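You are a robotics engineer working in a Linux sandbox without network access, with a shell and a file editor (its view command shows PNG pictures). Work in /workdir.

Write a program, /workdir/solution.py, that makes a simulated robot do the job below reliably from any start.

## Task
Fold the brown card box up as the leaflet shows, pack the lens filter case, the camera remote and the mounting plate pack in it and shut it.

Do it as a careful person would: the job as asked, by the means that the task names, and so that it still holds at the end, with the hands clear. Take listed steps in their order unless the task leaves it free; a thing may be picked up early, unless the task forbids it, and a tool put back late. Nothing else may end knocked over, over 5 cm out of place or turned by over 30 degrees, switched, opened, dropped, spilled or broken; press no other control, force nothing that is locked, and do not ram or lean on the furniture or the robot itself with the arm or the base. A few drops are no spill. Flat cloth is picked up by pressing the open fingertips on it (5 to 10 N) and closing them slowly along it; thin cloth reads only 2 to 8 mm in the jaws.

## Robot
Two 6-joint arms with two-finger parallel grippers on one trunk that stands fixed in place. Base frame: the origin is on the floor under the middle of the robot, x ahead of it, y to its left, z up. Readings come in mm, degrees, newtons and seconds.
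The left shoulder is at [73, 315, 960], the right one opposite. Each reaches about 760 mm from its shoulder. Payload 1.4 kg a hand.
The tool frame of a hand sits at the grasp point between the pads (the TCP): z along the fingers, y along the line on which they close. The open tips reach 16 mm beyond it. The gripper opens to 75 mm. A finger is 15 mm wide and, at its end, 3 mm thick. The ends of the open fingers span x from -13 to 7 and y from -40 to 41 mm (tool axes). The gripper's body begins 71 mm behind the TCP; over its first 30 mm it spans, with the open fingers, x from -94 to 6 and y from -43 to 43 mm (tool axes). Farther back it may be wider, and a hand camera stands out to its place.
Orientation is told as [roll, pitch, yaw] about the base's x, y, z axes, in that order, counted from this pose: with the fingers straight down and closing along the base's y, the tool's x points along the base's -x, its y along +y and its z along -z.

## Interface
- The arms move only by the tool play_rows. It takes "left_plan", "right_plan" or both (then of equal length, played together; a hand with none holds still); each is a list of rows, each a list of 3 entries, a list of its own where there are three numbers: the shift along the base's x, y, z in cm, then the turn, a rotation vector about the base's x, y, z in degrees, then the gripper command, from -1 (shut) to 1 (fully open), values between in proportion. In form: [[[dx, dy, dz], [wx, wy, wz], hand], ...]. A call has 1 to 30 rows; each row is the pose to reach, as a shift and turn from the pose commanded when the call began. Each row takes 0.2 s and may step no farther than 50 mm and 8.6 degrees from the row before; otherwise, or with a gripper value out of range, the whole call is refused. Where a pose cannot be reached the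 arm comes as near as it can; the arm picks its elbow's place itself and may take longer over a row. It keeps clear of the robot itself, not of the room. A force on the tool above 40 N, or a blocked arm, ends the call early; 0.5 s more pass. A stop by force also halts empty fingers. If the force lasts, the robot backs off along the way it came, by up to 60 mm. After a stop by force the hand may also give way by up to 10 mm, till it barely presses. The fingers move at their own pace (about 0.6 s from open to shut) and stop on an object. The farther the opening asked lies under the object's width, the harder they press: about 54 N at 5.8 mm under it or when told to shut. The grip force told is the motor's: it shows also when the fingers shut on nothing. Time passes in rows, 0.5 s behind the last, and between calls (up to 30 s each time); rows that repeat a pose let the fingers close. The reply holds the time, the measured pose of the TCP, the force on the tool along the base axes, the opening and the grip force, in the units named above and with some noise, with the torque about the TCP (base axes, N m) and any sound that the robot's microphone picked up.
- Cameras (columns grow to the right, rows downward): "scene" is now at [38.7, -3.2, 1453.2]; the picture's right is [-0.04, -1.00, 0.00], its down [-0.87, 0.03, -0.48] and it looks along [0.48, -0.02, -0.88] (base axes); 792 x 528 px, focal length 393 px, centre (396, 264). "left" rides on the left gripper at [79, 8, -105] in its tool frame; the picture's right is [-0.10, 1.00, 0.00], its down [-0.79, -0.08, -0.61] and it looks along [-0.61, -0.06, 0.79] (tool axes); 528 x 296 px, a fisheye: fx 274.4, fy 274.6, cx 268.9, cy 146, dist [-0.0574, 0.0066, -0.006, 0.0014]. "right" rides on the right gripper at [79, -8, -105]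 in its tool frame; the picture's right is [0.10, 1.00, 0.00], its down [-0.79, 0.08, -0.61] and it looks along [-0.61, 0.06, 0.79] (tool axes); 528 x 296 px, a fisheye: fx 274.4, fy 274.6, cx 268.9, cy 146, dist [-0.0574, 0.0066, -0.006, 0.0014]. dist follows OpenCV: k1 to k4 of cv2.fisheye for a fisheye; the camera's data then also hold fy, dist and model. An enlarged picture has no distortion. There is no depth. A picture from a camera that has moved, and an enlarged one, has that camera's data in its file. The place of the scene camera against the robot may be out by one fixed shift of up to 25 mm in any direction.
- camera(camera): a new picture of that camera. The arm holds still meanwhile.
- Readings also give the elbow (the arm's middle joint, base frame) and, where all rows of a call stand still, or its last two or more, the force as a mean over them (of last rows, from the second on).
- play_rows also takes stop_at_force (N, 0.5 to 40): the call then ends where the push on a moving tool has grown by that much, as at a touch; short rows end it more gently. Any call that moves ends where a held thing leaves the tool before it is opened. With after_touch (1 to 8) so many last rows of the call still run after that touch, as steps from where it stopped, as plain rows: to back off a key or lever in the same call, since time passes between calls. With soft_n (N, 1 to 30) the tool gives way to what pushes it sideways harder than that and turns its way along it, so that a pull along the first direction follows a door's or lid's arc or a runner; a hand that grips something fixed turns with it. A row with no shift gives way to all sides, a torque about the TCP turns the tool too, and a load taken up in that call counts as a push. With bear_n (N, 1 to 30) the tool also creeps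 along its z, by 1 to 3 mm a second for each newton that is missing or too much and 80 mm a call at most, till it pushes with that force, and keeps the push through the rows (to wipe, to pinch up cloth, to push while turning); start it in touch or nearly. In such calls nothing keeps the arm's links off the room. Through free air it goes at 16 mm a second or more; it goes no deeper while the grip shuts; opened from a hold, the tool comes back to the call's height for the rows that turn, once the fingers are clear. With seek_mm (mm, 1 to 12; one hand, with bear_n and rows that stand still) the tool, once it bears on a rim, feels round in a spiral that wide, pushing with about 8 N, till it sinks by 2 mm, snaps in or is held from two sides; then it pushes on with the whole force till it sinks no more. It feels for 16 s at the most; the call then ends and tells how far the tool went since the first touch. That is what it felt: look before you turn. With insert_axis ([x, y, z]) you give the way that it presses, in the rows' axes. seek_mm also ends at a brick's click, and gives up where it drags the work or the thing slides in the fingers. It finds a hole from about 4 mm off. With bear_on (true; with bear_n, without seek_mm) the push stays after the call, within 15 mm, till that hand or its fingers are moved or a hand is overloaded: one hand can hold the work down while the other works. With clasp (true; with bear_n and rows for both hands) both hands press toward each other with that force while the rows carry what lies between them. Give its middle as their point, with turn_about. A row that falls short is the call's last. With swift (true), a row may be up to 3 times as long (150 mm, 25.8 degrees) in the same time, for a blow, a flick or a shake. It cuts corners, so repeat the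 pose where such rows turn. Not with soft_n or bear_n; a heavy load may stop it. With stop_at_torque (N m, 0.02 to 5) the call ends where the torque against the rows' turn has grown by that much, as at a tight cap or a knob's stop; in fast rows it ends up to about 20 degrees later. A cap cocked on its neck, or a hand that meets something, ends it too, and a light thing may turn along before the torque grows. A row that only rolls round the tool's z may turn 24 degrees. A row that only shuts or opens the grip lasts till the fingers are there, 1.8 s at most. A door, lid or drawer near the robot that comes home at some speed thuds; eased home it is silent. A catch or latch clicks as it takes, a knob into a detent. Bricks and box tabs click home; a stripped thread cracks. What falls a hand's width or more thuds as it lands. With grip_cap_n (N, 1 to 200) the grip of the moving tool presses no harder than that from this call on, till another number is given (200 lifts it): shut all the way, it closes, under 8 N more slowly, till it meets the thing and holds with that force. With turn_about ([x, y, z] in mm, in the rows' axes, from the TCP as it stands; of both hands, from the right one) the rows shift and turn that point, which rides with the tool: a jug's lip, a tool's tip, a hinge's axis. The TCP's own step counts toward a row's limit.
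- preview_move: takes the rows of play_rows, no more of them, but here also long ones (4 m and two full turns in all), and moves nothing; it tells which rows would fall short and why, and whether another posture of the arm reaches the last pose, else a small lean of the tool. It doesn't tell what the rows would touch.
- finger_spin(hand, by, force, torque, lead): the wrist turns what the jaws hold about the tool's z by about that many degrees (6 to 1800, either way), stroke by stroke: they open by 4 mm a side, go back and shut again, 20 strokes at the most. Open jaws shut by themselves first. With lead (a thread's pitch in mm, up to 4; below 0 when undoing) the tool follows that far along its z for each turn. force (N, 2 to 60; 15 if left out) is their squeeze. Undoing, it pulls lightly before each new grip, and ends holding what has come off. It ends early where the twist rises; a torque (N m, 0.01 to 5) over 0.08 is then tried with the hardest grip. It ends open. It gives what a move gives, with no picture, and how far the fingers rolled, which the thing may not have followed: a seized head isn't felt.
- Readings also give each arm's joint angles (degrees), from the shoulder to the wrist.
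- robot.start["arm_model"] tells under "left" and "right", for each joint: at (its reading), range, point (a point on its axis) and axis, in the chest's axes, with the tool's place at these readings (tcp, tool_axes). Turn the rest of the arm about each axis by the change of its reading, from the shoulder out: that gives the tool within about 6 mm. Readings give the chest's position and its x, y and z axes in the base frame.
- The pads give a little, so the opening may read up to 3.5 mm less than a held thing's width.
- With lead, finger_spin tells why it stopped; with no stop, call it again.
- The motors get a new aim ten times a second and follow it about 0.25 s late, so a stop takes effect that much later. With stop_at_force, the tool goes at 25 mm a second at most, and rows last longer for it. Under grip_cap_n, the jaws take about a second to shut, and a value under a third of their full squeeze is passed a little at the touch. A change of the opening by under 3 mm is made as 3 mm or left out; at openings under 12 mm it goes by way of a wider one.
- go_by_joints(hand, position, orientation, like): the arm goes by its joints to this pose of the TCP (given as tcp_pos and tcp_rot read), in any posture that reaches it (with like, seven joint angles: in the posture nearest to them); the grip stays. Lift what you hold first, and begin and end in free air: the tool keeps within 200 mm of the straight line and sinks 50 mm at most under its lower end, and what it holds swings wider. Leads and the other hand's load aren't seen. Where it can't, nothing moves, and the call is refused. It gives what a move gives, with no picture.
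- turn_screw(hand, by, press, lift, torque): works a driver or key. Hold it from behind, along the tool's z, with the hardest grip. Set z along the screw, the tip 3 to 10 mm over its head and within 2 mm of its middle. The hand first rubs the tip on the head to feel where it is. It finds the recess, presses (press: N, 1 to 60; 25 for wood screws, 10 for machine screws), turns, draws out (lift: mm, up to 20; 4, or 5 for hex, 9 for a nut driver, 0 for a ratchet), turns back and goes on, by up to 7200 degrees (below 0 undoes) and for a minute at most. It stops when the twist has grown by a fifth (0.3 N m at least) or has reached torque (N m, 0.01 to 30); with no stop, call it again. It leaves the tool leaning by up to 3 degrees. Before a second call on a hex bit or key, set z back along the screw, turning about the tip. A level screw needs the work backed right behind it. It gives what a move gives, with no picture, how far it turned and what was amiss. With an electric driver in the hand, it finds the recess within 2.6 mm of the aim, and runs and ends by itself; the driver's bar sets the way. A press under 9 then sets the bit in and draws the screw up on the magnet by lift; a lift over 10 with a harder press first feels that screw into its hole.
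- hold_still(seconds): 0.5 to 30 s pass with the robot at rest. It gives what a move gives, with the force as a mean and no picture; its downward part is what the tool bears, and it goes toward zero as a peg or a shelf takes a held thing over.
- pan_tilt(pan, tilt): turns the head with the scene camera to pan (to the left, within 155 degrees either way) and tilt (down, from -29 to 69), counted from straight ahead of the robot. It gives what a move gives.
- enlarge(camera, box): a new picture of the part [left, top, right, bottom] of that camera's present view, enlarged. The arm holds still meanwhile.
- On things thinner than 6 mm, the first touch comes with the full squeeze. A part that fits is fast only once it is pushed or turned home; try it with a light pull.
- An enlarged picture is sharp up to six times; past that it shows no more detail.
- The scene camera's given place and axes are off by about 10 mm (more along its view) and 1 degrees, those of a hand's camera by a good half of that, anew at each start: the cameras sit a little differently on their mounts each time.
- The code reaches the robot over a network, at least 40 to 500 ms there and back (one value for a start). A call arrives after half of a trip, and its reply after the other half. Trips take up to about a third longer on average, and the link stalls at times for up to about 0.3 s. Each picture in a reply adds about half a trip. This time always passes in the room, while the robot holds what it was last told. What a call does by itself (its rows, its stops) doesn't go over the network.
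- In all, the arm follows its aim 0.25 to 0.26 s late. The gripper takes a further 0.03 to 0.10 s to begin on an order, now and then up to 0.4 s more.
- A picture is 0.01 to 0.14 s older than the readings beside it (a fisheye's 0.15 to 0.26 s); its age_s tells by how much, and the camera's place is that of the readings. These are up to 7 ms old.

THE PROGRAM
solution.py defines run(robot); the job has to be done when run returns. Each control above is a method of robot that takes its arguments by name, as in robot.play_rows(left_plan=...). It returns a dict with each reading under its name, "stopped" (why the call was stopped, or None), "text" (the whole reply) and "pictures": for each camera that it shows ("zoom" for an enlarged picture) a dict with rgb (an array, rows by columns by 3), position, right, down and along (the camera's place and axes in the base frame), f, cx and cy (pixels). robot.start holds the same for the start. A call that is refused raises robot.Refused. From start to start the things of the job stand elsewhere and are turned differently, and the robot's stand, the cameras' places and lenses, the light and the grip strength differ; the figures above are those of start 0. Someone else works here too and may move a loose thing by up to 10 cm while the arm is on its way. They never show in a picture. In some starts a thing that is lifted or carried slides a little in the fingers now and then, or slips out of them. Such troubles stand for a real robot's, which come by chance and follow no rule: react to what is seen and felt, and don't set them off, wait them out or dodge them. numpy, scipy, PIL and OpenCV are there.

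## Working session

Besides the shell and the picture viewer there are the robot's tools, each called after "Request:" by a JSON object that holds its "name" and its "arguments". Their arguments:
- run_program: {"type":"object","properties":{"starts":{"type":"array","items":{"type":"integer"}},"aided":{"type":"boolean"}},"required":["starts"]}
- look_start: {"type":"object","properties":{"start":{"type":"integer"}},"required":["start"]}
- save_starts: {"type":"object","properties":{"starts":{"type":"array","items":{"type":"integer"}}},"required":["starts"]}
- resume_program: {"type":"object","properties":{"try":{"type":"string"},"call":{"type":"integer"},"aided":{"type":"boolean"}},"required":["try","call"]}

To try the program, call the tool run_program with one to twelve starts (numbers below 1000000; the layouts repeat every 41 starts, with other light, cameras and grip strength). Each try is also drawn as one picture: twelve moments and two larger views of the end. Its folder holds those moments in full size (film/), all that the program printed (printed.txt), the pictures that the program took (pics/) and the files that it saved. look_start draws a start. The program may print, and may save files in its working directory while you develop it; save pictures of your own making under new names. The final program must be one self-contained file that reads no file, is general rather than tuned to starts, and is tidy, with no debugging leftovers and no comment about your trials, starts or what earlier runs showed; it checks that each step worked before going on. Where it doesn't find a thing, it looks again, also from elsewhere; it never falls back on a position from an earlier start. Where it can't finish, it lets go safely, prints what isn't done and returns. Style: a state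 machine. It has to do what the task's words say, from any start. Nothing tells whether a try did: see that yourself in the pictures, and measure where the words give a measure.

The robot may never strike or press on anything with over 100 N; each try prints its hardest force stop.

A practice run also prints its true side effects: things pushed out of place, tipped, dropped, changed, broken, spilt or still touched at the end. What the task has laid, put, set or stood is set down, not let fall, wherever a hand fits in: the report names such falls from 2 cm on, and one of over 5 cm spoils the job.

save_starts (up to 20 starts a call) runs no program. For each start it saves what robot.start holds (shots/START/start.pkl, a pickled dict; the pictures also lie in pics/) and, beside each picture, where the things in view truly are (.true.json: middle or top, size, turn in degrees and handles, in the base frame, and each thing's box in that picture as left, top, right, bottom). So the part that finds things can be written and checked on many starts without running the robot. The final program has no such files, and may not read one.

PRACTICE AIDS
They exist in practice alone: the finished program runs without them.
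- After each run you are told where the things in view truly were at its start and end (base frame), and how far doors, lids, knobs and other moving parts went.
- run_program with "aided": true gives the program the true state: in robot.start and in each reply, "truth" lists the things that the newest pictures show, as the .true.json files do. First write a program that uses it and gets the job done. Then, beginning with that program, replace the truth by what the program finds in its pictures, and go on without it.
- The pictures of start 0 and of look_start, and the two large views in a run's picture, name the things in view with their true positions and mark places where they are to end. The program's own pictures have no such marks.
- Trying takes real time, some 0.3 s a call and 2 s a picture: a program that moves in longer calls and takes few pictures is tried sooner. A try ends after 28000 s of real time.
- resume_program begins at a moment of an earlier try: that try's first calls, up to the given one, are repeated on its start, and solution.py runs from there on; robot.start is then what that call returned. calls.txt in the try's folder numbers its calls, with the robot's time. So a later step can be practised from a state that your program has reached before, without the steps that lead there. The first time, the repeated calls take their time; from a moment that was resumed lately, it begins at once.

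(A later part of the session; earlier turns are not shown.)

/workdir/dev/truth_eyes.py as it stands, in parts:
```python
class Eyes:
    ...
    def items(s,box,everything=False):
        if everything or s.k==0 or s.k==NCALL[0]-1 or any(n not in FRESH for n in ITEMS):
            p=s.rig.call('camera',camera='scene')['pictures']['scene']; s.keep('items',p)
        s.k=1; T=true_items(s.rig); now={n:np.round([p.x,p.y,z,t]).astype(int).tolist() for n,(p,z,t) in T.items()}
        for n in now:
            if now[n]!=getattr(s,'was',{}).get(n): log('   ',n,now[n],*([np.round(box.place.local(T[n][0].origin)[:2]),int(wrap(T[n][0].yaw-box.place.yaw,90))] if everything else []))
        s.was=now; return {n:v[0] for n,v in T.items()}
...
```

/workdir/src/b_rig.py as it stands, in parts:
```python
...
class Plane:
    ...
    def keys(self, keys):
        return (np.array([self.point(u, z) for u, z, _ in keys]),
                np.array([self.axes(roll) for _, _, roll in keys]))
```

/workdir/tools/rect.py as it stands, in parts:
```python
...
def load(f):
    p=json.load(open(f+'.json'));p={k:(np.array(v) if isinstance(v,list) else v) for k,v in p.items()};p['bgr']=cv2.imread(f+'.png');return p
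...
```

```bash
cd /workdir; cat src/e_skills.py
```

```text
# ---------------------------------------------------------------------------------------------
# Folding
# ---------------------------------------------------------------------------------------------

LEANS = (0, 10, -10, 20, -20, 30, -30)
IN_REACH = 32


def easiest(options, costs):
    index = int(np.argmin(costs))
    return options[index], float(costs[index])


class Hands:
    """The single moves of the job. Each starts from the box as it was last seen."""

    def __init__(self, rig):
        self.rig = rig

    def plane(self, hand, place, name, shift=0, side=1, lean=0):
        _, point, inward, _ = PANELS[name]
        inward = place.vector(*inward)
        return Plane(self.rig, hand, place.point(*point) + np.cross(UP, inward) * shift, inward, side, lean)

    def choose(self, hand, name, stages, leans=LEANS, shifts=None, sides=(1, -1), load=None):
        """The easiest way (shift, side, lean) for a hand to work at a crease, and its cost.

        Stages pair places of the box with fingertip poses (u, z, roll) that are needed there.
        A load (u, force) is pressed down in the last of these.
        """
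        shifts = PLAY[name] * vec(0, -0.5, 0.5, -1, 1) if shifts is None else shifts
        ways = [(shift, side, lean) for shift in shifts for side in sides for lean in leans]
        costs = np.zeros(len(ways))
        for place, keys in stages:
            planes = [self.plane(hand, place, name, *way) for way in ways]
            tips, axes = map(np.array, zip(*(plane.keys(keys) for plane in planes)))
            costs = np.maximum(costs, strain(hand, tips, axes))
        if load:
            force = 4 * planes[0].inward - load[1] * UP
            at = np.array([plane.point(load[0], 0) for plane in planes])
            costs += np.maximum(0, sag(hand, tips[:, -1], axes[:, -1], force, at) - 15)
        return easiest(ways, costs + [abs(shift) / 50 + 0.15 * abs(lean) for shift, _, lean in ways])

    def pressing_axes(self, hand, tips, bodies, along):
        """Tool axes for shut fingers on the card, with the hand's width along a direction."""
        options = [(frame(-body, turn(2, yaw) @ along), 3 * abs(sind(yaw)) + 3 * index)
                   for index, body in enumerate(bodies) for yaw in range(0, 360, 15)]
        axes = np.array([[option] * len(tips) for option, _ in options])
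        costs = strain(hand, np.array(tips), axes) + [extra for _, extra in options]
        return easiest(options, costs)[0][0]

    def drag(self, start, goal):
        """Slide the flat blank under two fingertips."""
        spots = {"left": (-20, 110), "right": (-20, -200)}
        axes = {}
        for hand, out in zip(HANDS, (1, -1)):
            tips = [place.point(*spots[hand], z) for place in (start, goal) for z in (3, 70)]
            bodies = [vec(-back, 0.35 * out, 1) for back in (0, 0.25, 0.5)]
            axes[hand] = self.pressing_axes(hand, tips, bodies, vec(0, out, 0))

        def path(*stations):
            paths = {}
            for hand, spot in spots.items():
                way = goal.point(*spot) - start.point(*spot)
                way = way / max(length(way), 15)
                paths[hand] = [aim(hand, place.point(*spot, z), axes[hand], 0, way * pull - UP * press)
                               for place, z, press, pull in stations]
            return paths

        for hand, poses in path((start, 60, 0, 0)).items():
            self.rig.travel(hand, poses[0])
        self.rig.move(**path((start, 14, 0, 0)), rest=1, grip_cap_n=200)
        self.rig.move(**path((start, 0, 6, 0)), step=10)
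        way = [(start.towards(goal, share), 0, 6, 2.6) for share in (0.25, 0.5, 0.75, 1)]
        self.rig.move(**path(*way, (goal, 0, 4, 0)), step=15)
        self.rig.move(**path((goal, 14, 0, 0)), step=8)
        self.rig.move(**path((goal, 80, 0, 0)))

    def carry(self, box, goal):
        """Slide the box by a side that stands."""
        options = []
        for name in ("near", "far"):
            angle = box.angles[name]
            if angle > 60:
                keys = [(*(vec(0, 1.5) + r * ray(angle)), angle - 90) for r in (37, 100)]
                for hand in HANDS:
                    way, cost = self.choose(hand, name, [(box.place, keys), (goal, keys)], shifts=(0, -35, 35))
                    options.append((cost, hand, name, way))
        _, hand, name, way = min(options)
        angle = box.angles[name]

        def pose(place, height, width):
            return self.plane(hand, place, name, *way).pose(*(vec(0, 1.5) + height * ray(angle)), angle - 90, width)

        self.rig.travel(hand, pose(box.place, 100, 40))
        self.rig.move(**{hand: [pose(box.place, 80, 40), pose(box.place, 37, 40)]}, rest=1)
        self.rig.move(**{hand: [jaws(0)]}, rest=1, grip_cap_n=200)
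        path = [pose(box.place.towards(goal, share), 37, 0) for share in np.linspace(0, 1, 7)[1:]]
        self.rig.move(**{hand: path}, step=20, swing=5, rest=1)
        self.rig.settle(hand, path[-1])
        self.rig.move(**{hand: [jaws(30), pose(goal, 100, 30)]})

    def hold(self, hand, place, a, b, press, lean=(0, 0), pull=0):
        """Pin the card to the table with shut fingers, the hand leaning by angles along a and b."""
        tip = place.point(a, b, CARD)
        body = place.vector(*np.tan(np.radians(lean)), 1)
        axes = self.pressing_axes(hand, [tip], [body], place.vector(1, 0))
        self.rig.travel(hand, aim(hand, tip + 100 * UP, axes))
        self.rig.move(**{hand: [aim(hand, tip + 75 * UP, axes, 0), aim(hand, tip + 15 * UP, axes, 0)]},
                      rest=1, grip_cap_n=200)
        self.rig.move(**{hand: [aim(hand, tip, axes, 0, -2 * UP),
                                aim(hand, tip, axes, 0, place.vector(0, pull, -press))]}, step=12)
        return hand, tip, axes

    def unhold(self, hold):
        hand, tip, axes = hold
        self.rig.move(**{hand: [aim(hand, tip + UP * height, axes, 0) for height in (10, 110)]}, step=20)

    def pry(self, box, name, hand, table_edge):
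        """Start a panel that lies flat: one fingertip pins its crease, the other levers its edge."""
        depth, press = DEPTH[name], 20
        keys = ((-30, 0, -4), (-26, 10, 18), (-23, 18, 38))
        shifts = PLAY[name] * vec(0, -0.5, 0.5, -1, 1)
        room = np.array([self.plane(hand, box.place, name, shift).point(-depth - 10, 0)[0] for shift in shifts])
        shifts = shifts[room >= min(table_edge + 12, room.max())]
        way, _ = self.choose(hand, name, [(box.place, keys)], shifts=shifts, load=(15, press))
        plane = self.plane(hand, box.place, name, *way)
        width, middle, roll = min(75, depth + 22), 2 - depth / 2, -3.0

        def flat(z, width, force):
            return plane.pose(middle, z, roll, width, push=(0, -force), at=(middle, 0))

        plane.arrive(flat(70, width, 0), flat(15, width, 0), times=2)
        plane.go(flat(1.5, width, 2), flat(1.5, width, 0.6 * press), step=12)
        z = np.clip(plane.where()[1], -10, 10)
        gain, former = 0.07, 0
        for _ in range(5):
            plane.go(flat(z, width, 0.8 * press))
            centre = plane.pressure_centre()
            if -26 < centre < 4:
                break
            gain *= 0.6 if centre * former < 0 else 1
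            former, roll = centre, roll + gain * (-11 - centre)
        plane.go(flat(z, depth + 5, 0.8 * press), grip_cap_n=30)
        plane.level = roll

        def lever(roll, shift, push):
            return plane.pose(u, z, roll, depth - 15, width / 2, (push, -press), (u + shift, 0))

        for roll, squeeze in ((4, 8), (12, 10), (21, 12), (30, 13), (38, 14)):
            width = plane.width()
            u, z = plane.where(width / 2)
            lead = [lever(0, -width / 2, 0), lever(0, -width / 3, 1), lever(1, -width / 6, 2)] if roll == 4 else []
            plane.go(*lead, lever(roll, min(roll, 23) * 13 / press, 3), swing=3, grip_cap_n=squeeze)
            if self.rig.squeeze(hand) < 2 and plane.width() < depth - 8:
                break
        width = plane.width()
        plane.go(plane.pose(u, z, 0.8 * roll, 75, width / 2, (0, -5), (u, 0)),
                 plane.pose(u, z + 8, 0.3 * roll, 75, width / 2), plane.pose(u, 70, 0, 75, 37.5), step=20, swing=6)

    def pinch(self, plane, depth, angle):
        """Shut the jaws on a panel that has left the table; this stands it upright between them."""
        width = min(75, depth * cosd(angle) + 22)
        z = 0 if angle < 35 else depth * sind(angle) - 22
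        bite = depth * sind(angle) - z
        middle = width / 2 - depth * cosd(angle) - 13
        plane.arrive(plane.pose(middle, 90, 0, width), plane.pose(middle, max(z + 15, 15), 0, width))
        if z:
            plane.go(plane.pose(middle, z + 1.5, 0, width))
        else:
            plane.go(*[plane.pose(middle, 1.5, 0, width, push=(0, -force), at=(middle, 0)) for force in (2, 5)],
                     step=12)
            plane.bias = plane.bias + UP * np.clip(plane.where()[1] - 1.5, -8, 8)
        touch = bite / np.tan(np.radians(min(angle, 85)))
        poses = []
        for width, lead in [(w, w + 5) for w in np.arange(touch + 4, 12, -5)] + [(0, 10), (0, 5), (0, 0)]:
            now = max(angle, atand(bite, lead))
            u = min(lead, touch) / 2 - depth * cosd(now)
            poses.append(plane.pose(u, 1.5 + depth * sind(now) - bite, 0, width, push=(0, -4), at=(u / 2, 0)))
        plane.go(*poses, rest=1)
        if 1 < plane.width() < 8:
            return True
        plane.go(jaws(40), plane.pose(0, 100, 0, 40))
        return False

    @staticmethod
    def crease_under(plane):
        """Where the pinched panel's crease is (u), and how far above it the fingertips are."""
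        u, z = plane.where()
        radius = (z - 1.5) / cosd(plane.roll())
        return u - radius * sind(plane.roll()), radius

    def fold_over(self, box, name, hand, goal):
        """Pinch a panel, slide the box to the goal by it, and fold it so far that it rests upright."""
        depth = DEPTH[name]
        r = depth - 20
        for peak in (48, 44, 40):
            stages = [(box.place, ((-25, 0, 0), (0, r, 0), (0, 90, 0))),
                      (goal, ((0, r, 0), (0, 90, 0), (r * sind(peak), r * cosd(peak), peak)))]
            way, cost = self.choose(hand, name, stages, leans=LEANS[:5])
            if cost < IN_REACH:
                break
        plane = self.plane(hand, box.place, name, *way)
        if not self.pinch(plane, depth, box.angles[name]):
            return False
        foot, radius = self.crease_under(plane)
        floor = plane.bias[2]

        def roll(place, angle, press, moment, out=0, width=0):
            plane = self.plane(hand, place, name, *way)
            plane.bias = UP * floor
            u, z = vec(foot, 1.5) + (radius - floor + out) * ray(90 + angle)
            return plane.pose(u, z, angle, width, push=(0, -press), at=(foot + 1000 * moment / max(press, 1), 0))

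        if not box.place.near(goal, 1, 1):
            path = [roll(box.place.towards(goal, share), 0, 0, 0) for share in np.linspace(0, 1, 5)]
            plane.go(*path, step=20, swing=5, rest=1)
        plane.go(*[roll(goal, angle, 4, 0.2) for angle in np.linspace(0, peak, 7)[1:]], rest=1)
        self.rig.wait(5.5)
        rest = (76 + peak) * 0.63 - 90
        plane.go(*[roll(goal, angle, 1, 0) for angle in np.linspace(peak, rest, 5)[1:]],
                 jaws(30), roll(goal, rest, 0, 0, 45, 30))
        return True

    def flatten(self, box, name, hand, peak):
        """Press a standing panel far over, between a fingertip on the card and one behind it."""
        depth, press, shove = DEPTH[name], 17, 5
        u = min(69 - depth * cosd(box.angles[name]), depth + 8)
        keys = ((u - 37, 0, 0), (u - 37, 80, 0), (u - 32, 22, 32), (u - 10, 10, 32))
        way, _ = self.choose(hand, name, [(box.place, keys)], load=(u - 5, press))
        plane = self.plane(hand, box.place, name, *way)
        tips, axes = plane.keys(keys)
        press *= min(1, 18.5 / sag(hand, tips[-1], axes[-1], 4 * plane.inward - press * UP, plane.point(u - 5, 0)))
        z = 3

        def pose(roll, width, force, back=0, push=0):
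            return plane.pose(u, z, roll, width, width / 2, (push, -force), (u - back, 0))

        plane.arrive(plane.pose(u, 85, 0, 75, 37.5), plane.pose(u, 75, 0, 75, 37.5))
        plane.go(plane.pose(u, 15, 0, 75, 37.5), pose(4, 75, 2), pose(4, 75, 7), step=20)
        u, z = plane.where(37.5)
        plane.bias = vec(0, 0, 0)
        touch = vec(0, 1.5) + min(35, depth - 15) * ray(peak) + 1.5 * ray(peak - 90)
        width, roll = np.hypot(u - touch[0], touch[1] - 4), atand(touch[1] - 4, u - touch[0])
        if roll > 32:
            slope = np.tan(np.radians(180 - peak))
            width, roll = (u * slope - 1) / (sind(32) + cosd(32) * slope), 32
        plane.go(pose(4, 75, press), pose(32, 70, press, 0, shove / 2),
                 *[pose(32, w, press, 8, shove) for w in np.linspace(70, width + 6, 6)[1:]], swing=5, rest=1)
        plane.go(pose(roll, width, press, 10, shove / 2), rest=2)
        self.rig.wait(5)
        u = plane.where(plane.width() / 2)[0]
        plane.go(pose(roll, width + 6, 0.7 * press, 5), pose(25, 50, 8), pose(15, 72, 6), pose(8, 75, 3),
                 plane.pose(u - 3, z + 15, 3, 75, 37.5), plane.pose(u - 10, 85, 0, 75, 37.5), step=20)

    def turn_ear(self, box, name):
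        """Pinch an ear from above and twist it round its crease."""
        side_name, point, inward, _ = PANELS[name]
        sign, stand = np.sign(point[0]), box.angles[side_name]
        corner = box.place.point(sign * HALF, point[1], CARD / 2)
        straight = -box.place.vector(*inward)
        start, peak = max(20, box.angles[name]), 151

        def directions(tilt, angle):
            up = box.place.vector(sign * cosd(tilt), 0, sind(tilt))
            return up, straight * cosd(angle) + box.place.vector(-sign * sind(tilt), 0, cosd(tilt)) * sind(angle)

        def target(way, angle, height, free=False):
            side, lean, tilt = way
            up, out = directions(tilt, angle)
            axes = frame(out * sind(lean) - up * cosd(lean), out * side)
            if not free:
                return corner + up * height + out * 40, axes
            true_up, out = directions(stand, angle if angle > 40 else angle / 3)
            return corner + true_up * 45 + up * (height - 45) + out * 40, axes

        ways = [(side, lean, tilt) for side in (1, -1) for lean in LEANS[:5] for tilt in (78, 85, 92, 99)]
        keys = ((start, 85, True), (start, 35), (peak / 2, 35), (peak, 35), (75, 85, True))
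        tips, axes = (np.array([[target(way, *key)[part] for key in keys] for way in ways]) for part in (0, 1))
        margins = inverse_kinematics("left", tips - axes @ TIP, axes)[1].min(-1)
        way, _ = easiest(ways, [0.3 * (abs(lean) + abs(tilt - 85)) for _, lean, tilt in ways] - np.minimum(margins, 15))

        def pose(angle, height, width, press=0, free=False):
< truncated lines 286-312 >
...s * ray(90 + roll)), roll, width, push=force * ray(angle + 90), at=edge)

        plane.go(*[pose(angle, 25 * angle / 85, 4.5) for angle in (10, 20, 30, 40, 55, 70, 85)], step=15)
        self.rig.wait(3)
        plane.go(pose(70, 15, 2), pose(52, 0, 0), rest=1)
        plane.go(jaws(30), pose(52, 0, 0).raised(45, 30))
        self.unhold(hold)
        return True

    def roll_front(self, box):
        """Stand the front wall up, roll the inner wall over the ears and press its tabs home."""
        hold = self.hold_floor(box.place)
        plane = self.plane("left", box.place, "front", -42, side=-1)
        self.rig.travel("left", plane.straddle(-110, 100, -30, 72))
        plane.go(plane.straddle(-110, 100, -30, 72), plane.straddle(-115, 45, -68, 72),
                 plane.straddle(-100, 32, -68, 72), rest=1, grip_cap_n=200)
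        plane.bias = self.rig.settle("left", plane.straddle(-100, 32, -68, 72))
        poses = [plane.straddle(u, 32, -68, 72, (force, 0)) for u, force in ((-50, 2), (-20, 2.5), (-2.5, 4))]
        poses += [plane.span(on_inner_wall(fold, 52), vec(-3, 34), (3, min(-2, -4.5 * sind(fold))))
                  for fold in (50, 65, 80, 90, 100)]
        plane.go(*poses, step=22, swing=6, rest=1)
        plane.go(*[plane.span(vec(*inner), vec(-5, z), (0, -force), inner)
                   for inner, z, force in (((48, 46), 30, 8), ((46, 36), 24, 12), ((44, 24), 18, 12))], step=12, rest=2)
        plane.go(plane.span(vec(44, 10), vec(-3, 10), (0, -6), (40, 8)), rest=2)
        plane.go(*[plane.span(vec(u, 12), vec(-1.5, 12), (0, -2)) for u in (36, 30, 24, 18, 14)], rest=2)
        clicked = self.seat_tabs(plane)
        self.unhold(hold)
        return clicked

    def seat_tabs(self, plane):
        """Bear down on the wall's top with the fingers' roots while the tips squeeze the wall's foot."""
        def pose(lean, z, width, force):
            plane.lean = -lean
            tip, axes = plane.point(3.4, z) + plane.bias, plane.axes(0)
            return aim("left", tip, axes, width, -force * UP, tip + axes @ vec(-90, 0, -87))

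        self.rig.sounds = ""
        plane.go(*[pose(lean, 12, 15, 4) for lean in (12, 18, 24)], swing=4, rest=2)
        for force in (20, 25):
            plane.go(pose(24, 16, 15, 12), pose(24, 16, 15, 12), pose(24, 16, 15, force), rest=3)
            for width in (8, 15, 0):
                plane.go(pose(24, 16, width, force), rest=5)
            if "click" in self.rig.sounds:
                break
        plane.go(pose(24, 20, 30, 0), rest=1)
        plane.go(pose(10, 100, 30, 0))
        return "click" in self.rig.sounds

    def plane_for(self, hand, place, name, poses, sides=(1, -1)):
        """The plane in which a hand reaches all that poses(plane) gives most easily."""
        leans = LEANS + (40, -40)
        planes = [self.plane(hand, place, name, 0, side, lean) for side in sides for lean in leans]
        rows = [poses(plane) for plane in planes]
        axes = np.array([[pose.axes for pose in row] for row in rows])
        tips = np.array([[pose.position for pose in row] for row in rows]) + axes @ TIP
        return easiest(planes, strain(hand, tips, axes) + [0.15 * abs(plane.lean) for plane in planes])[0]

    def raise_back(self, box):
        """Lift the lid by its flap, then push it on from below until the back wall is upright."""
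        flap, top = box.angles["flap"], 58
        rest = (top - 22) * 0.55
        hold = self.hold("left", box.place, 0, 25, 12, lean=(0, 25))

        def by_flap(plane, angle, out, width, force=0):
            bend = min(0.42 * angle, 8)
            tip = on_lid(angle - bend, bend, LID) + out * ray(angle + flap)
            return plane.pose(*tip, 0.92 * angle + flap - 90, width, push=force * ray(angle + 90))

        def from_below(plane, angle, force=0, slip=0):
            tip = on_lid(angle, 0, LID + slip, -2) - 42 * ray(max(angle, 44))
            return plane.pose(*tip, 0.4 * max(0, angle - 44) - 65, 0, push=force * ray(angle + 90))

        def from_behind(plane, angle, force=0):
            return plane.pose(*on_lid(90, angle, 135, -4), -45, 0, push=force * ray(180 + angle))

        if box.angles["back"] + box.angles["lid"] < 17:
            keys = ((0, 80), (0, 26), (25, 26), (top, 26), (20, 75))
            plane = self.plane_for("right", box.place, "back", lambda p: [by_flap(p, *key, 0) for key in keys])
            plane.arrive(by_flap(plane, 0, 80, 40), by_flap(plane, 0, 70, 40))
            plane.go(by_flap(plane, 0, 26, 40), rest=1)
            plane.go(jaws(0), rest=2)
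            plane.go(*[by_flap(plane, angle, 26, 0, 1.5) for angle in np.linspace(0, top, 9)[1:]], step=25, rest=5)
            plane.go(*[by_flap(plane, angle, 26, 0) for angle in np.linspace(top, rest, 4)[1:]], step=25)
            plane.go(jaws(30), by_flap(plane, rest, 75, 30))
        else:
            rest = box.angles["back"] + box.angles["lid"]
        plane = self.plane_for("right", box.place, "back",
                               lambda p: [from_below(p, angle) for angle in (rest - 5, 50, 90)] + [from_behind(p, 30)])
        edge = on_lid(rest, 0, LID)
        self.rig.travel("right", plane.pose(*(edge + (-50, 80)), -10, 0))
        plane.go(plane.pose(*(edge + (-50, 0)), -55, 0), plane.pose(*(edge + (-20, -40)), -65, 0),
                 from_below(plane, rest - 4), rest=1)
        plane.go(*[from_below(plane, angle, 1.2, 0.08 * (angle - rest)) for angle in np.linspace(rest, 90, 8)], step=25)
        plane.go(from_behind(plane, 12, 2.5), from_behind(plane, 24, 2), from_behind(plane, 32, 1.5), rest=10)
        plane.go(from_behind(plane, 15), *[from_below(plane, angle) for angle in (90, 75, 60)],
                 plane.pose(-170, 220, -20, 0))
        self.unhold(hold)

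    def shut_lid(self, box):
        """The right hand brings the lid over, the left hand tucks its flap in, the right presses it home."""
        def behind(plane, angle, forward=0, down=0):
            wall, start, way = vec(-1.5, 48), on_lid(90, angle, 0, -5.5), ray(90 + angle)
            along = way @ (wall - start)
            lid = start + way * (along + np.sqrt(along**2 - length(wall - start)**2 + 73**2))
            return plane.span(lid, wall, (forward, -down), lid)

        def stop(angle, forward):
            pose = behind(back, angle)
            tip = back.point(-1.5, 48)
            return aim("right", pose.position + pose.axes @ TIP, pose.axes, pose.width, back.inward * forward, tip)

        def over(plane, angle, distance, width, slant=36, push=(0, 0)):
            u, z = on_lid(90, angle, distance, -2)
            return plane.pose(2 * HALF - u, z, 90 - angle - slant, width, width / 2, push)

        front = self.plane_for("left", box.place, "front", lambda p: [
            p.straddle(-14, 100, 0, 36), p.straddle(-2, 30, 0, 10), p.straddle(-2, 30, -35, 36),
            p.straddle(-50, 100, -35, 36), over(p, 40, 150, 75, 50), over(p, 79, 120, 50)])
        back = self.plane_for("right", box.place, "back", lambda p: [
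            p.straddle(-200, 28, -68, 30), p.straddle(-100, 28, -68, 50), behind(p, 20), behind(p, 90)])

        front.arrive(front.straddle(-14, 100, 0, 36), front.straddle(-14, 75, 0, 36))
        front.go(front.straddle(-14, 30, 0, 36))
        front.go(jaws(0), rest=4, grip_cap_n=15)
        back.arrive(back.straddle(-250, 110, -45, 30), back.straddle(-230, 28, -68, 30))
        back.go(back.straddle(-120, 28, -68, 40), back.straddle(-75, 35, -68, 60, (1, 0)),
                back.straddle(-40, 44, -68, 73, (2, 0)), behind(back, 20, 4), step=20, rest=1)
        front.go(*[front.straddle(-2, 30, roll, width, (force, 0))
                   for roll, width, force in ((-5, 14, 2), (-15, 22, 3), (-25, 30, 3), (-35, 36, 3))])
        back.go(*[behind(back, angle, 3, angle / 25) for angle in (30, 40, 50)], swing=6, rest=1)
        self.rig.move(right=[behind(back, 52, 0, 2.5)], left=[front.straddle(-2, 30, -35, 36)])
        front.go(front.straddle(-50, 100, -35, 36), front.straddle(-60, 190, -10, 75), front.straddle(0, 205, 0, 75))
        front.go(over(front, 54, 138, 75, 36), over(front, 62, 135, 75, 30, (0, -1)), step=15, rest=1)
        self.rig.move(left=[over(front, 63, 135, 62, 33, (1, -1)), over(front, 64, 128, 52, 36, (2, -1)),
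                            over(front, 65, 122, 50, 36, (3.5, -1))],
                      right=[stop(54, 1), stop(54, 2), stop(54, 3.5)], step=8, rest=2)
        self.rig.move(left=[over(front, angle, 122, 50, 36, (3.5, -2)) for angle in (70, 75, 79)],
                      right=[stop(angle, 3.5) for angle in (58, 63, 68)], step=8, rest=2)
        self.rig.move(left=[over(front, 79, 126, 62, 25, (1, -2))], right=[behind(back, 81, 1, 5)], swing=4, rest=1)
        front.go(over(front, 68, 135, 75, 25), front.straddle(-60, 150, -10, 75))
        back.go(behind(back, 86, 0, 8), behind(back, 92, 0, 15), swing=3, rest=10)
        back.go(behind(back, 90), behind(back, 88).raised(25), step=8, rest=1)
        self.rig.lift("right", 100)

    def touch(self, spots):
        """Rest both hands' shut fingertips on the flat blank, leaning so that the head sees them."""
        planes = {hand: Plane(self.rig, hand, spots[hand], vec(0, out, 0), out) for hand, out in zip(HANDS, (1, -1))}
        for hand, plane in planes.items():
            plane.lean = easiest(LEANS[:2] + LEANS[3::2], [
                strain(hand, *Plane(self.rig, hand, plane.origin, plane.inward, plane.side, lean).keys(
                    ((0, 0, 42), (0, 60, 42)))) + 0.3 * lean for lean in LEANS[:2] + LEANS[3::2]])[0]
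            self.rig.travel(hand, plane.pose(0, 60, 42, 0))

        def both(z, press=0):
            return {hand: [plane.pose(0, z, 42, 0, push=(0, -press))] for hand, plane in planes.items()}

        self.rig.move(**both(18), rest=1, grip_cap_n=200)
        self.rig.move(**both(0, 4), step=8)
        return both(60)

    def grips(self, name, item, obstacles, leans, skews=(0,)):
        """Planes in which a hand can take a thing across its width, each with its cost."""
        width, depth = ITEMS[name]
        reach = min(75, width + 26) / 2 + 3
        ways = [(quarter + skew, side, lean, 0.25 * abs(skew) + 0.15 * abs(lean))
                for quarter in ((0, 90) if width == depth else (0,))
                for skew in skews for side in (1, -1) for lean in leans]
        result = []
        for hand in HANDS:
            planes = [Plane(self.rig, hand, item.origin, item.vector(cosd(yaw), sind(yaw)), side, lean)
                      for yaw, side, lean, _ in ways]
            tips, axes = map(np.array, zip(*(plane.keys(((0, 2, 0), (0, 80, 0))) for plane in planes)))
            outline = np.array([(x, y * reach, 0) for x in (7, -20) for y in (-1, 1)]
                               + [(x, y, -87) for x in (100, 6, -94) for y in (-43, 43)])
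            points = tips[:, :1] + outline @ np.swapaxes(axes[:, 0], -1, -2)
            costs = strain(hand, tips, axes) + [way[-1] for way in ways] + 2 * obstacles(points).max(-1)
            result += zip(planes, costs)
        return sorted(result, key=lambda grip: grip[1])

    def reach_for(self, plane, name):
        width = min(75, ITEMS[name][0] + 26)
        plane.arrive(plane.pose(0, 80, 0, width), plane.pose(0, 45, 0, width))

    def pick(self, plane, name):
        """Go down round a thing until the fingertips feel the table, and take it."""
        width = min(75, ITEMS[name][0] + 26)
        plane.go(plane.pose(0, 14, 0, width), *[plane.pose(0, 0, 0, width, push=(0, -force)) for force in (2, 6)],
                 step=14)
        floor = plane.where()[1]
        if floor < 11:
            plane.go(plane.pose(0, floor + 2, 0, width), plane.pose(0, floor + 2, 0, 0), rest=5, grip_cap_n=30)
            if self.holds(plane.hand, name):
                plane.bias = plane.bias + UP * floor
                return True
        plane.go(jaws(width), plane.pose(0, 80, 0, width))
        return False

    def holds(self, hand, name):
        return abs(self.rig.width(hand) - ITEMS[name][0] + 1.5) < 5 and self.rig.squeeze(hand) > 5

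    def put(self, source, target, name, height):
        """Carry the held thing at a height from one plane's origin to another's and set it down."""
        hand, width = source.hand, ITEMS[name][0] + 9
        target.bias = UP * source.bias[2]
        path = [source.pose(0, 25, 0, 0)]
        for share in np.linspace(0, 1, 6):
            path.append(self.aloft(source, target, share, height))
        path.append(target.pose(0, min(height, 75), 0, 0))
        for poses in (path[:2], path[2:]):
            source.go(*poses, rest=1)
            if not self.holds(hand, name):
                return False
        lead = self.rig.settle(hand, path[-1])
        target.bias = target.bias + lead * (1, 1, 0)
        target.go(target.pose(0, 14, 0, 0), step=15)
        target.go(target.pose(0, 1, 0, 0, push=(0, -4)), step=6, rest=1)
        z = target.where()[1] - source.bias[2] + lead[2]
        target.go(target.pose(0, min(z, 20), 0, 0), jaws(width), rest=3)
        target.go(target.pose(0, 85, 0, width), step=20)
        return True

    @staticmethod
    def aloft(source, target, share, height):
        """A pose on the way between two planes, turning the way that the wrist allows."""
        ends = [plane.pose(0, height, 0, 0) for plane in (source, target)]
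        low = [plane.pose(0, 60, 0, 0) for plane in (source, target)]
        joints = [inverse_kinematics(source.hand, pose.position, pose.axes)[0] for pose in low]
        axes = forward_kinematics(source.hand, joints[0] + share * (joints[1] - joints[0]))[3]
        tips = [pose.position + pose.axes @ TIP for pose in ends]
        tip = tips[0] + share * (tips[1] - tips[0])
        across = np.cross(unit((tip - SHOULDER[source.hand]) * (1, 1, 0)), UP)
        for tilt in range(0, 50, 5):
            tilted = Rotation.from_rotvec(across * np.radians(tilt)).as_matrix() @ axes
            if inverse_kinematics(source.hand, tip - tilted @ TIP, tilted)[1] > 6:
                break
        return aim(source.hand, tip, tilted, 0)

    def rake(self, name, item, hand):
        """Draw a thing that lies out of the jaws' reach towards the shoulder, by its far edge."""
        inward = unit((SHOULDER[hand] - item.origin) * (1, 1, 0))
        far = abs(item.local(item.origin + inward)[:2]) @ ITEMS[name] / 2
        options = [(Plane(self.rig, hand, item.origin, inward, side), roll) for side in (1, -1) for roll in (35, 42, 50, 58)]
        (plane, roll), _ = easiest(options, [
            strain(hand, *plane.keys(((-far / 2, 16, roll), (-far / 2, 50, roll), (120, 16, roll)))) + 0.2 * roll
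            for plane, roll in options])
        plane.arrive(plane.pose(0, 70, roll, 0), plane.pose(0, 36, roll, 0))
        plane.go(plane.pose(0, ITEM_HEIGHT, roll, 0, push=(0, -3)), step=8)
        plane.go(plane.pose(120, ITEM_HEIGHT, roll, 0, push=(1, -3)), step=12)
        plane.go(plane.pose(120, 80, roll, 0))
```

```bash
cd /workdir; cat dev/hooks.py dev/truth_eyes.py; sed -n 284,314p src/e_skills.py
```

```text
# ---- development hooks -----------------------------------------------------------------------
import pickle, time, sys
np.set_printoptions(precision=1,suppress=True,linewidth=220)
LOG=open('log.txt','w'); DATA=[]; TRUTH={}; FRESH=set(); NCALL=[0]; RIG=[None]
def log(*a):
    print(*['%.1f'%x if isinstance(x,(float,np.floating)) else x for x in a],file=LOG,flush=True)
TN={'front wall':'front','wall top':'top','inner wall':'inner','back wall':'back','lid':'lid','lid flap':'flap'}
def note(r):
    if 'truth' in r: FRESH.clear()
    for t in r.get('truth',[]):
        n=t['name'].replace('brown card box','').strip() or 'box'; TRUTH[n]=t; FRESH.add(n)
def tname(n,sign):
    if n in TN: return TN[n]
    w=n.split(); s='near' if (w[0]=='right')==(sign>0) else 'far'
    return s+{'side':'','lid':' wing','front':' front ear','back':' back ear'}[w[1]]
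def true_box(rig,prior=None):
    t=TRUTH['box']; c=t['centre']; yaw=wrap(t['yaw']+180) if rig.sign>0 else -wrap(t['yaw'])
    a=dict(prior.angles) if prior else {}
    a.update({tname(n,rig.sign):t['now'] for n,t in TRUTH.items() if 'now' in t and (n in FRESH or not prior)})
    return Box(Place(c[0],c[1]*rig.sign,yaw),a)
def true_items(rig):
    return {n:(Place(TRUTH[n]['centre'][0],TRUTH[n]['centre'][1]*rig.sign,TRUTH[n]['yaw']*rig.sign),TRUTH[n]['centre'][2]-748,TRUTH[n]['tilt']) for n in ITEMS if n in TRUTH}
SHORT={'near':'n','far':'f','near front ear':'nf','far front ear':'ff','far back ear':'fb','near back ear':'nb','front':'c1','top':'c2','inner':'c3','near wing':'nw','far wing':'fw','flap':'fl','back':'c4','lid':'c5'}
def show(b,former=None):
    return '(%.0f,%.0f,%.0f) '%(b.place.x,b.place.y,b.place.yaw)+' '.join('%s=%.0f'%(s,b.angles[n]) for n,s in SHORT.items() if abs(b.angles[n]-(former.angles[n] if former else 0))>1.4)
_call=Rig.call
def call(self,control,**k):
    RIG[0]=self
    try: r=_call(self,control,**k)
    except self.robot.Refused as e:
        log('  REFUSED',control,str(e)[:120]); raise
    NCALL[0]+=1; note(r)
    for l in r['text'].split('\n'):
        if not l.startswith(('clock','left_','right_','chest','head pan','taken','stops so far')) and 'joints allow' not in l and 'times; it has' not in l and l.strip():
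            log('  !',NCALL[0],sys._getframe(2).f_code.co_name,sys._getframe(3).f_code.co_name,l.replace('; the commanded pose is now the measured one','').replace('approached as far as the arm can: ','')[:150])
    return r
Rig.call=call
def traced(cls,name,detail=False):
    f=getattr(cls,name)
    def g(self,*a,**k):
        n=NCALL[0]; r=f(self,*a,**k)
        log(n,name,*[x if isinstance(x,(str,int,float)) else '(%.0f,%.0f,%.0f)'%(x.x,x.y,x.yaw) for x in a if isinstance(x,(str,int,float,Place))],*(['->',r] if isinstance(r,(bool,np.bool_)) else []),*WAY); WAY.clear(); return r
    setattr(cls,name,g)
WAY=[]
_choose=Hands.choose
def choose(self,*a,**k):
    r=_choose(self,*a,**k); WAY[:]=['[%.0f %d %d c%.0f]'%(*r[0],r[1])]; return r
Hands.choose=choose
for n in('drag','carry','pry','fold_over','flatten','turn_ear','lift_front','roll_front','raise_back','shut_lid','pick','put','rake'):
    if hasattr(Hands,n): traced(Hands,n)


class Eyes:
    def __init__(s,rig): s.rig=rig; s.k=0
    def zoom(s,pts,margin,tag,**info):
        p=s.scene; d=pts*(1,s.rig.sign,1)-p['position']; z=d@p['along']; u,v=p['cx']+p['f']*d@p['right']/z,p['cy']+p['f']*d@p['down']/z
        m=margin*p['f']/z.mean(); w=max(np.ptp(u)+2*m,1.5*(np.ptp(v)+2*m))/2; cu,cv=(u.max()+u.min())/2,(v.max()+v.min())/2
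        r=s.rig.call('enlarge',camera='scene',box=[int(cu-w),int(cv-w/1.5),int(cu+w),int(cv+w/1.5)]); s.keep(tag,r['pictures']['zoom'],**info)
    def keep(s,tag,p,**info):
        DATA.append(dict(tag=tag,n=NCALL[0],cx=p['cx'],sign=s.rig.sign,truth=dict(TRUTH),fresh=set(FRESH),**info)); pickle.dump(DATA,open('data.pkl','wb'))
    def survey(s):
        rig=s.rig; note(rig.robot.start); rig.call('pan_tilt',pan=0,tilt=55); s.scene=rig.call('camera',camera='scene')['pictures']['scene']; s.keep('scene',s.scene)
        if abs(TRUTH['box']['yaw'])<90: rig.mirror()
        for y in(1,-1): s.zoom(np.array([(x,y*v,TABLE) for x in(190,800) for v in(0,640)]),0,'half')
        B=true_box(rig); s.zoom(np.concatenate(list(B.outlines().values())),40,'flat'); s.table_edge=B.footprint()[:,0].min()-10
        log('survey',show(B),'edge',s.table_edge); return B
    def note_fingertips(s):
        for h in HANDS: s.zoom(s.rig.tip(h)[None],55,'tip',hand=h,tip=s.rig.tip(h),axes=s.rig.axes(h))
        log('tips',[s.rig.tip(h)[2]-743 for h in HANDS])
    def calibrate(s,B): return s.box(B,None,{})
    def box(s,B,place,expected):
        pts=np.concatenate([o for p in(B.place,place or B.place) for k in(0,1) for o in B.changed(p,**{n:v[k] for n,v in expected.items()}).outlines().values()])
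        s.zoom(pts,35,'box'); b=true_box(s.rig,B)
        DATA[-1].update(prior=(B.place.x,B.place.y,B.place.yaw,dict(B.angles)),goal=place and (place.x,place.y,place.yaw),expected=expected,now=(b.place.x,b.place.y,b.place.yaw,dict(b.angles))); pickle.dump(DATA,open('data.pkl','wb'))
        log('   ',NCALL[0],show(b,B),*(['tilt',TRUTH['box']['tilt']] if TRUTH['box']['tilt'] else []),*['?'+n for n in expected if n not in [tname(x,s.rig.sign) for x in FRESH if 'now' in TRUTH[x]]]); return b
    def items(s,box,everything=False):
        if everything or s.k==0 or s.k==NCALL[0]-1 or any(n not in FRESH for n in ITEMS):
            p=s.rig.call('camera',camera='scene')['pictures']['scene']; s.keep('items',p)
        s.k=1; T=true_items(s.rig); now={n:np.round([p.x,p.y,z,t]).astype(int).tolist() for n,(p,z,t) in T.items()}
        for n in now:
            if now[n]!=getattr(s,'was',{}).get(n): log('   ',n,now[n],*([np.round(box.place.local(T[n][0].origin)[:2]),int(wrap(T[n][0].yaw-box.place.yaw,90))] if everything else []))
        s.was=now; return {n:v[0] for n,v in T.items()}
    def still_there(s,name,item,hand):
        r=s.rig.call('camera',camera=s.rig.real(hand)); s.keep('hover',r['pictures'][s.rig.real(hand)],name=name,hand=hand,tip=s.rig.tip(hand),axes=s.rig.axes(hand))
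        d=length(true_items(s.rig)[name][0].origin-item.origin)
        if d>8: log('   moved',name,d)
        return d<=8
    def leaflet_distance(s,p): return 100+0*p[...,0]
    def table_room(s,p): return np.minimum(p[...,0]-s.table_edge,545-abs(p[...,1]))
_run=run
def run(robot):
    try: _run(robot)
    except Exception:
        import traceback; log(traceback.format_exc()); raise
    log('end',NCALL[0])

        def pose(angle, height, width, press=0, free=False):
            return aim("left", *target(way, angle, height, free), width, -press * UP)

        self.rig.travel("left", pose(start, 85, 36, free=True))
        self.rig.move(left=[pose(start, 80, 36, free=True)], rest=1)
        self.rig.move(left=[pose(start, 37, 36, free=True)], rest=1)
        self.rig.move(left=[jaws(0), pose(start, 37, 0)], grip_cap_n=200)
        self.rig.move(left=[pose(angle, 37, 0, 2) for angle in np.linspace(start, peak, 19)[1:]], swing=8.4, rest=1)
        self.rig.wait(5)
        rest = (peak - 14) * 0.64
        self.rig.move(left=[pose(angle, 37, 0) for angle in np.linspace(peak, rest, 8)[1:]], swing=8.4)
        self.rig.move(left=[jaws(28), pose(rest, 85, 28, free=True)])

    def hold_floor(self, place):
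        return self.hold("right", place, 0, -15, 18, lean=(-5, -25), pull=3)

    def lift_front(self, box):
        """Pinch the inner wall and swing the front wall up by it, so that both stay half folded."""
        plane = self.plane("left", box.place, "inner", side=-1)
        if not self.pinch(plane, DEPTH["inner"], box.angles["inner"]):
            return False
        radius = self.crease_under(plane)[1]
        hold = self.hold_floor(box.place)
        plane = self.plane("left", box.place, "front", side=-1)

        def pose(angle, roll, force, width=0):
            edge = vec(0, 1.5) + WALL * ray(angle)
            return plane.pose(*(edge + radius * ray(90 + roll)), roll, width, push=force * ray(angle + 90), at=edge)

        plane.go(*[pose(angle, 25 * angle / 85, 4.5) for angle in (10, 20, 30, 40, 55, 70, 85)], step=15)
```

```bash
cd /workdir; python - <<'E'
import pickle
d=pickle.load(open('runs/068_start5/data.pkl','rb'))
print(len(d), [ (x['tag'],x['n']) for x in d][:14])
x=d[-3]
print(x.keys())
for t in x['truth']:
    print(t)
E
ls runs/068_start5/pics | head -20
```

```text
33 [('scene', 4), ('half', 5), ('half', 6), ('flat', 7), ('tip', 12), ('tip', 13), ('tip', 19), ('tip', 20), ('box', 24), ('items', 25), ('box', 35), ('box', 45), ('box', 55), ('box', 65)]
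dict_keys(['tag', 'n', 'cx', 'sign', 'truth', 'fresh', 'prior', 'goal', 'expected', 'now'])
box
lens filter case
inside
camera remote
mounting plate pack
lid
right lid wing
back wall
right back ear
left lid wing
lid flap
left back ear
right side
left side
right front ear
front wall
inner wall
wall top
left front ear
folding leaflet
000_left.json
000_left.png
000_right.json
000_right.png
000_scene.json
000_scene.png
004_scene.json
004_scene.png
005_zoom.json
005_zoom.png
006_zoom.json
006_zoom.png
007_zoom.json
007_zoom.png
013_zoom.json
013_zoom.png
014_zoom.json
014_zoom.png
021_zoom.json
021_zoom.png
```

```bash
cd /workdir; python - <<'E'
import pickle
d=pickle.load(open('runs/068_start5/data.pkl','rb'))
x=d[-3]
print(x['fresh'])
for k,t in x['truth'].items():
    print(k,t)
E
ls runs/068_start5/pics | tail -4; python tools/mont.py 068_start5 'pics/*zoom.png' 3 520 -9: 2>&1 | tail -1; cat tools/mont.py
```

```text
{'inner wall', 'box', 'wall top', 'inside', 'lens filter case', 'mounting plate pack', 'right side', 'right front ear', 'camera remote', 'lid flap', 'left front ear', 'front wall'}
box {'name': 'brown card box', 'centre': [375.0, 148.0, 741.0], 'size': [183.0, 183.0, 3.0], 'yaw': -169.0, 'tilt': 0, 'foot_top_z': [740.0, 743.0]}
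lens filter case {'name': 'lens filter case', 'centre': [436.0, 457.0, 748.0], 'size': [54.0, 54.0, 16.0], 'yaw': -75.0, 'tilt': 0, 'foot_top_z': [740.0, 756.0]}
inside {'name': 'brown card box inside', 'top': [376.0, 146.0, 743.0], 'size': [156.0, 146.0], 'yaw': -169.0}
camera remote {'name': 'camera remote', 'centre': [343.0, 431.0, 748.0], 'size': [34.0, 82.0, 16.0], 'yaw': -5.0, 'tilt': 0, 'foot_top_z': [740.0, 756.0]}
mounting plate pack {'name': 'mounting plate pack', 'centre': [397.0, -493.0, 748.0], 'size': [44.0, 66.0, 16.0], 'yaw': 132.0, 'tilt': 0, 'foot_top_z': [740.0, 756.0]}
lid {'name': 'brown card box lid', 'centre': [437.0, -101.0, 741.0], 'moves': 'turns', 'axis': [-0.99, -0.15, 0.0], 'pivot': [424.0, -16.0, 742.0], 'now': -0.0, 'shut_open': [90.0, 0.0]}
right lid wing {'name': 'brown card box right lid wing', 'centre': [313.0, -114.0, 742.0], 'handles': [[296.0, -132.0, 742.0]], 'moves': 'turns', 'axis': [-0.18, 0.98, 0.0], 'pivot': [336.0, -106.0, 742.0], 'now': 0.3, 'shut_open': [90.0, 0.0]}
back wall {'name': 'brown card box back wall', 'centre': [399.0, 29.0, 742.0], 'moves': 'turns', 'axis': [-0.98, -0.2, 0.0], 'pivot': [394.0, 58.0, 741.0], 'now': 0.0, 'shut_open': [90.0, 0.0]}
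right back ear {'name': 'brown card box right back ear', 'centre': [302.0, 13.0, 770.0], 'handles': [[307.0, -9.0, 766.0]], 'moves': 'turns', 'axis': [-0.21, -0.04, 0.98], 'pivot': [297.0, 42.0, 771.0], 'now': -1.1, 'shut_open': [90.0, 0.0]}
left lid wing {'name': 'brown card box left lid wing', 'centre': [532.0, -67.0, 742.0], 'handles': [[554.0, -77.0, 742.0]], 'moves': 'turns', 'axis': [0.19, -0.98, 0.0], 'pivot': [508.0, -68.0, 741.0], 'now': 0.5, 'shut_open': [90.0, 0.0]}
lid flap {'name': 'brown card box lid flap', 'centre': [445.0, -194.0, 742.0], 'handles': [[448.0, -211.0, 742.0]], 'moves': 'turns', 'axis': [-0.98, -0.2, 0.0], 'pivot': [440.0, -169.0, 741.0], 'now': 0.4, 'shut_open': [90.0, 0.0]}
left back ear {'name': 'brown card box left back ear', 'centre': [512.0, 56.0, 759.0], 'handles': [[507.0, 32.0, 752.0]], 'moves': 'turns', 'axis': [-0.8, -0.16, -0.58], 'pivot': [507.0, 85.0, 759.0], 'now': 0.5, 'shut_open': [90.0, 0.0]}
right side {'name': 'brown card box right side', 'centre': [280.0, 129.0, 770.0], 'moves': 'turns', 'axis': [-0.2, 0.98, 0.0], 'pivot': [286.0, 130.0, 741.0], 'now': 77.6, 'shut_open': [90.0, 0.0]}
left side {'name': 'brown card box left side', 'centre': [489.0, 171.0, 759.0], 'moves': 'turns', 'axis': [0.2, -0.98, 0.0], 'pivot': [465.0, 166.0, 741.0], 'now': 35.5, 'shut_open': [90.0, 0.0]}
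right front ear {'name': 'brown card box right front ear', 'centre': [256.0, 244.0, 770.0], 'handles': [[252.0, 266.0, 766.0]], 'moves': 'turns', 'axis': [0.21, 0.04, -0.98], 'pivot': [262.0, 215.0, 771.0], 'now': -1.1, 'shut_open': [90.0, 0.0]}
front wall {'name': 'brown card box front wall', 'centre': [351.0, 267.0, 742.0], 'moves': 'turns', 'axis': [0.98, 0.2, 0.0], 'pivot': [357.0, 238.0, 741.0], 'now': 0.0, 'shut_open': [90.0, 0.0]}
inner wall {'name': 'brown card box inner wall', 'centre': [339.0, 331.0, 742.0], 'handles': [[334.0, 352.0, 742.0]], 'moves': 'turns', 'axis': [0.98, 0.2, 0.0], 'pivot': [344.0, 302.0, 742.0], 'now': 0.0, 'shut_open': [90.0, 0.0]}
wall top {'name': 'brown card box wall top', 'centre': [345.0, 299.0, 742.0], 'moves': 'turns', 'axis': [0.98, 0.2, 0.0], 'pivot': [346.0, 296.0, 742.0], 'now': 0.1, 'shut_open': [90.0, 0.0]}
left front ear {'name': 'brown card box left front ear', 'centre': [465.0, 286.0, 759.0], 'handles': [[452.0, 306.0, 752.0]], 'moves': 'turns', 'axis': [0.8, 0.16, 0.58], 'pivot': [472.0, 257.0, 759.0], 'now': 0.1, 'shut_open': [90.0, 0.0]}
folding leaflet {'name': 'folding leaflet', 'centre': [748.0, 62.0, 873.0], 'size': [420.0, 193.0, 265.0], 'yaw': -81.0, 'tilt': 0, 'foot_top_z': [740.0, 1005.0]}
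353_zoom.json
353_zoom.png
367_zoom.json
367_zoom.png
runs/068_start5 9
import cv2,numpy as np,glob,sys,os
# usage: mont.py rundir pattern cols width [indices]
cv2.imwrite('view/a.png',np.zeros((8,8,3),np.uint8)); d=sys.argv[1]
if d=='last': d=sorted(glob.glob('runs/*'))[-1]
elif not os.path.isdir(d): d=sorted(glob.glob(f'runs/{d}*'))[-1]
fs=sorted(glob.glob(f'{d}/{sys.argv[2]}'),key=lambda f:os.path.basename(f))
cols=int(sys.argv[3]);w=int(sys.argv[4])
if len(sys.argv)>5: fs=eval('fs[%s]'%sys.argv[5]) if ':' in sys.argv[5] else [fs[int(i)] for i in sys.argv[5].split(',')]
ims=[]
for f in fs:
    im=cv2.imread(f)
    if not ims: h=int(w*im.shape[0]/im.shape[1])
    im=cv2.resize(im,(w,h),interpolation=cv2.INTER_AREA);cv2.putText(im,os.path.basename(f)[:-4],(4,16),0,.5,(0,0,255),2);ims.append(im)
while len(ims)%cols: ims.append(ims[0]*0)
cv2.imwrite('view/a.png',np.vstack([np.hstack(ims[i:i+cols]) for i in range(0,len(ims),cols)]));print(d,len(fs))
```

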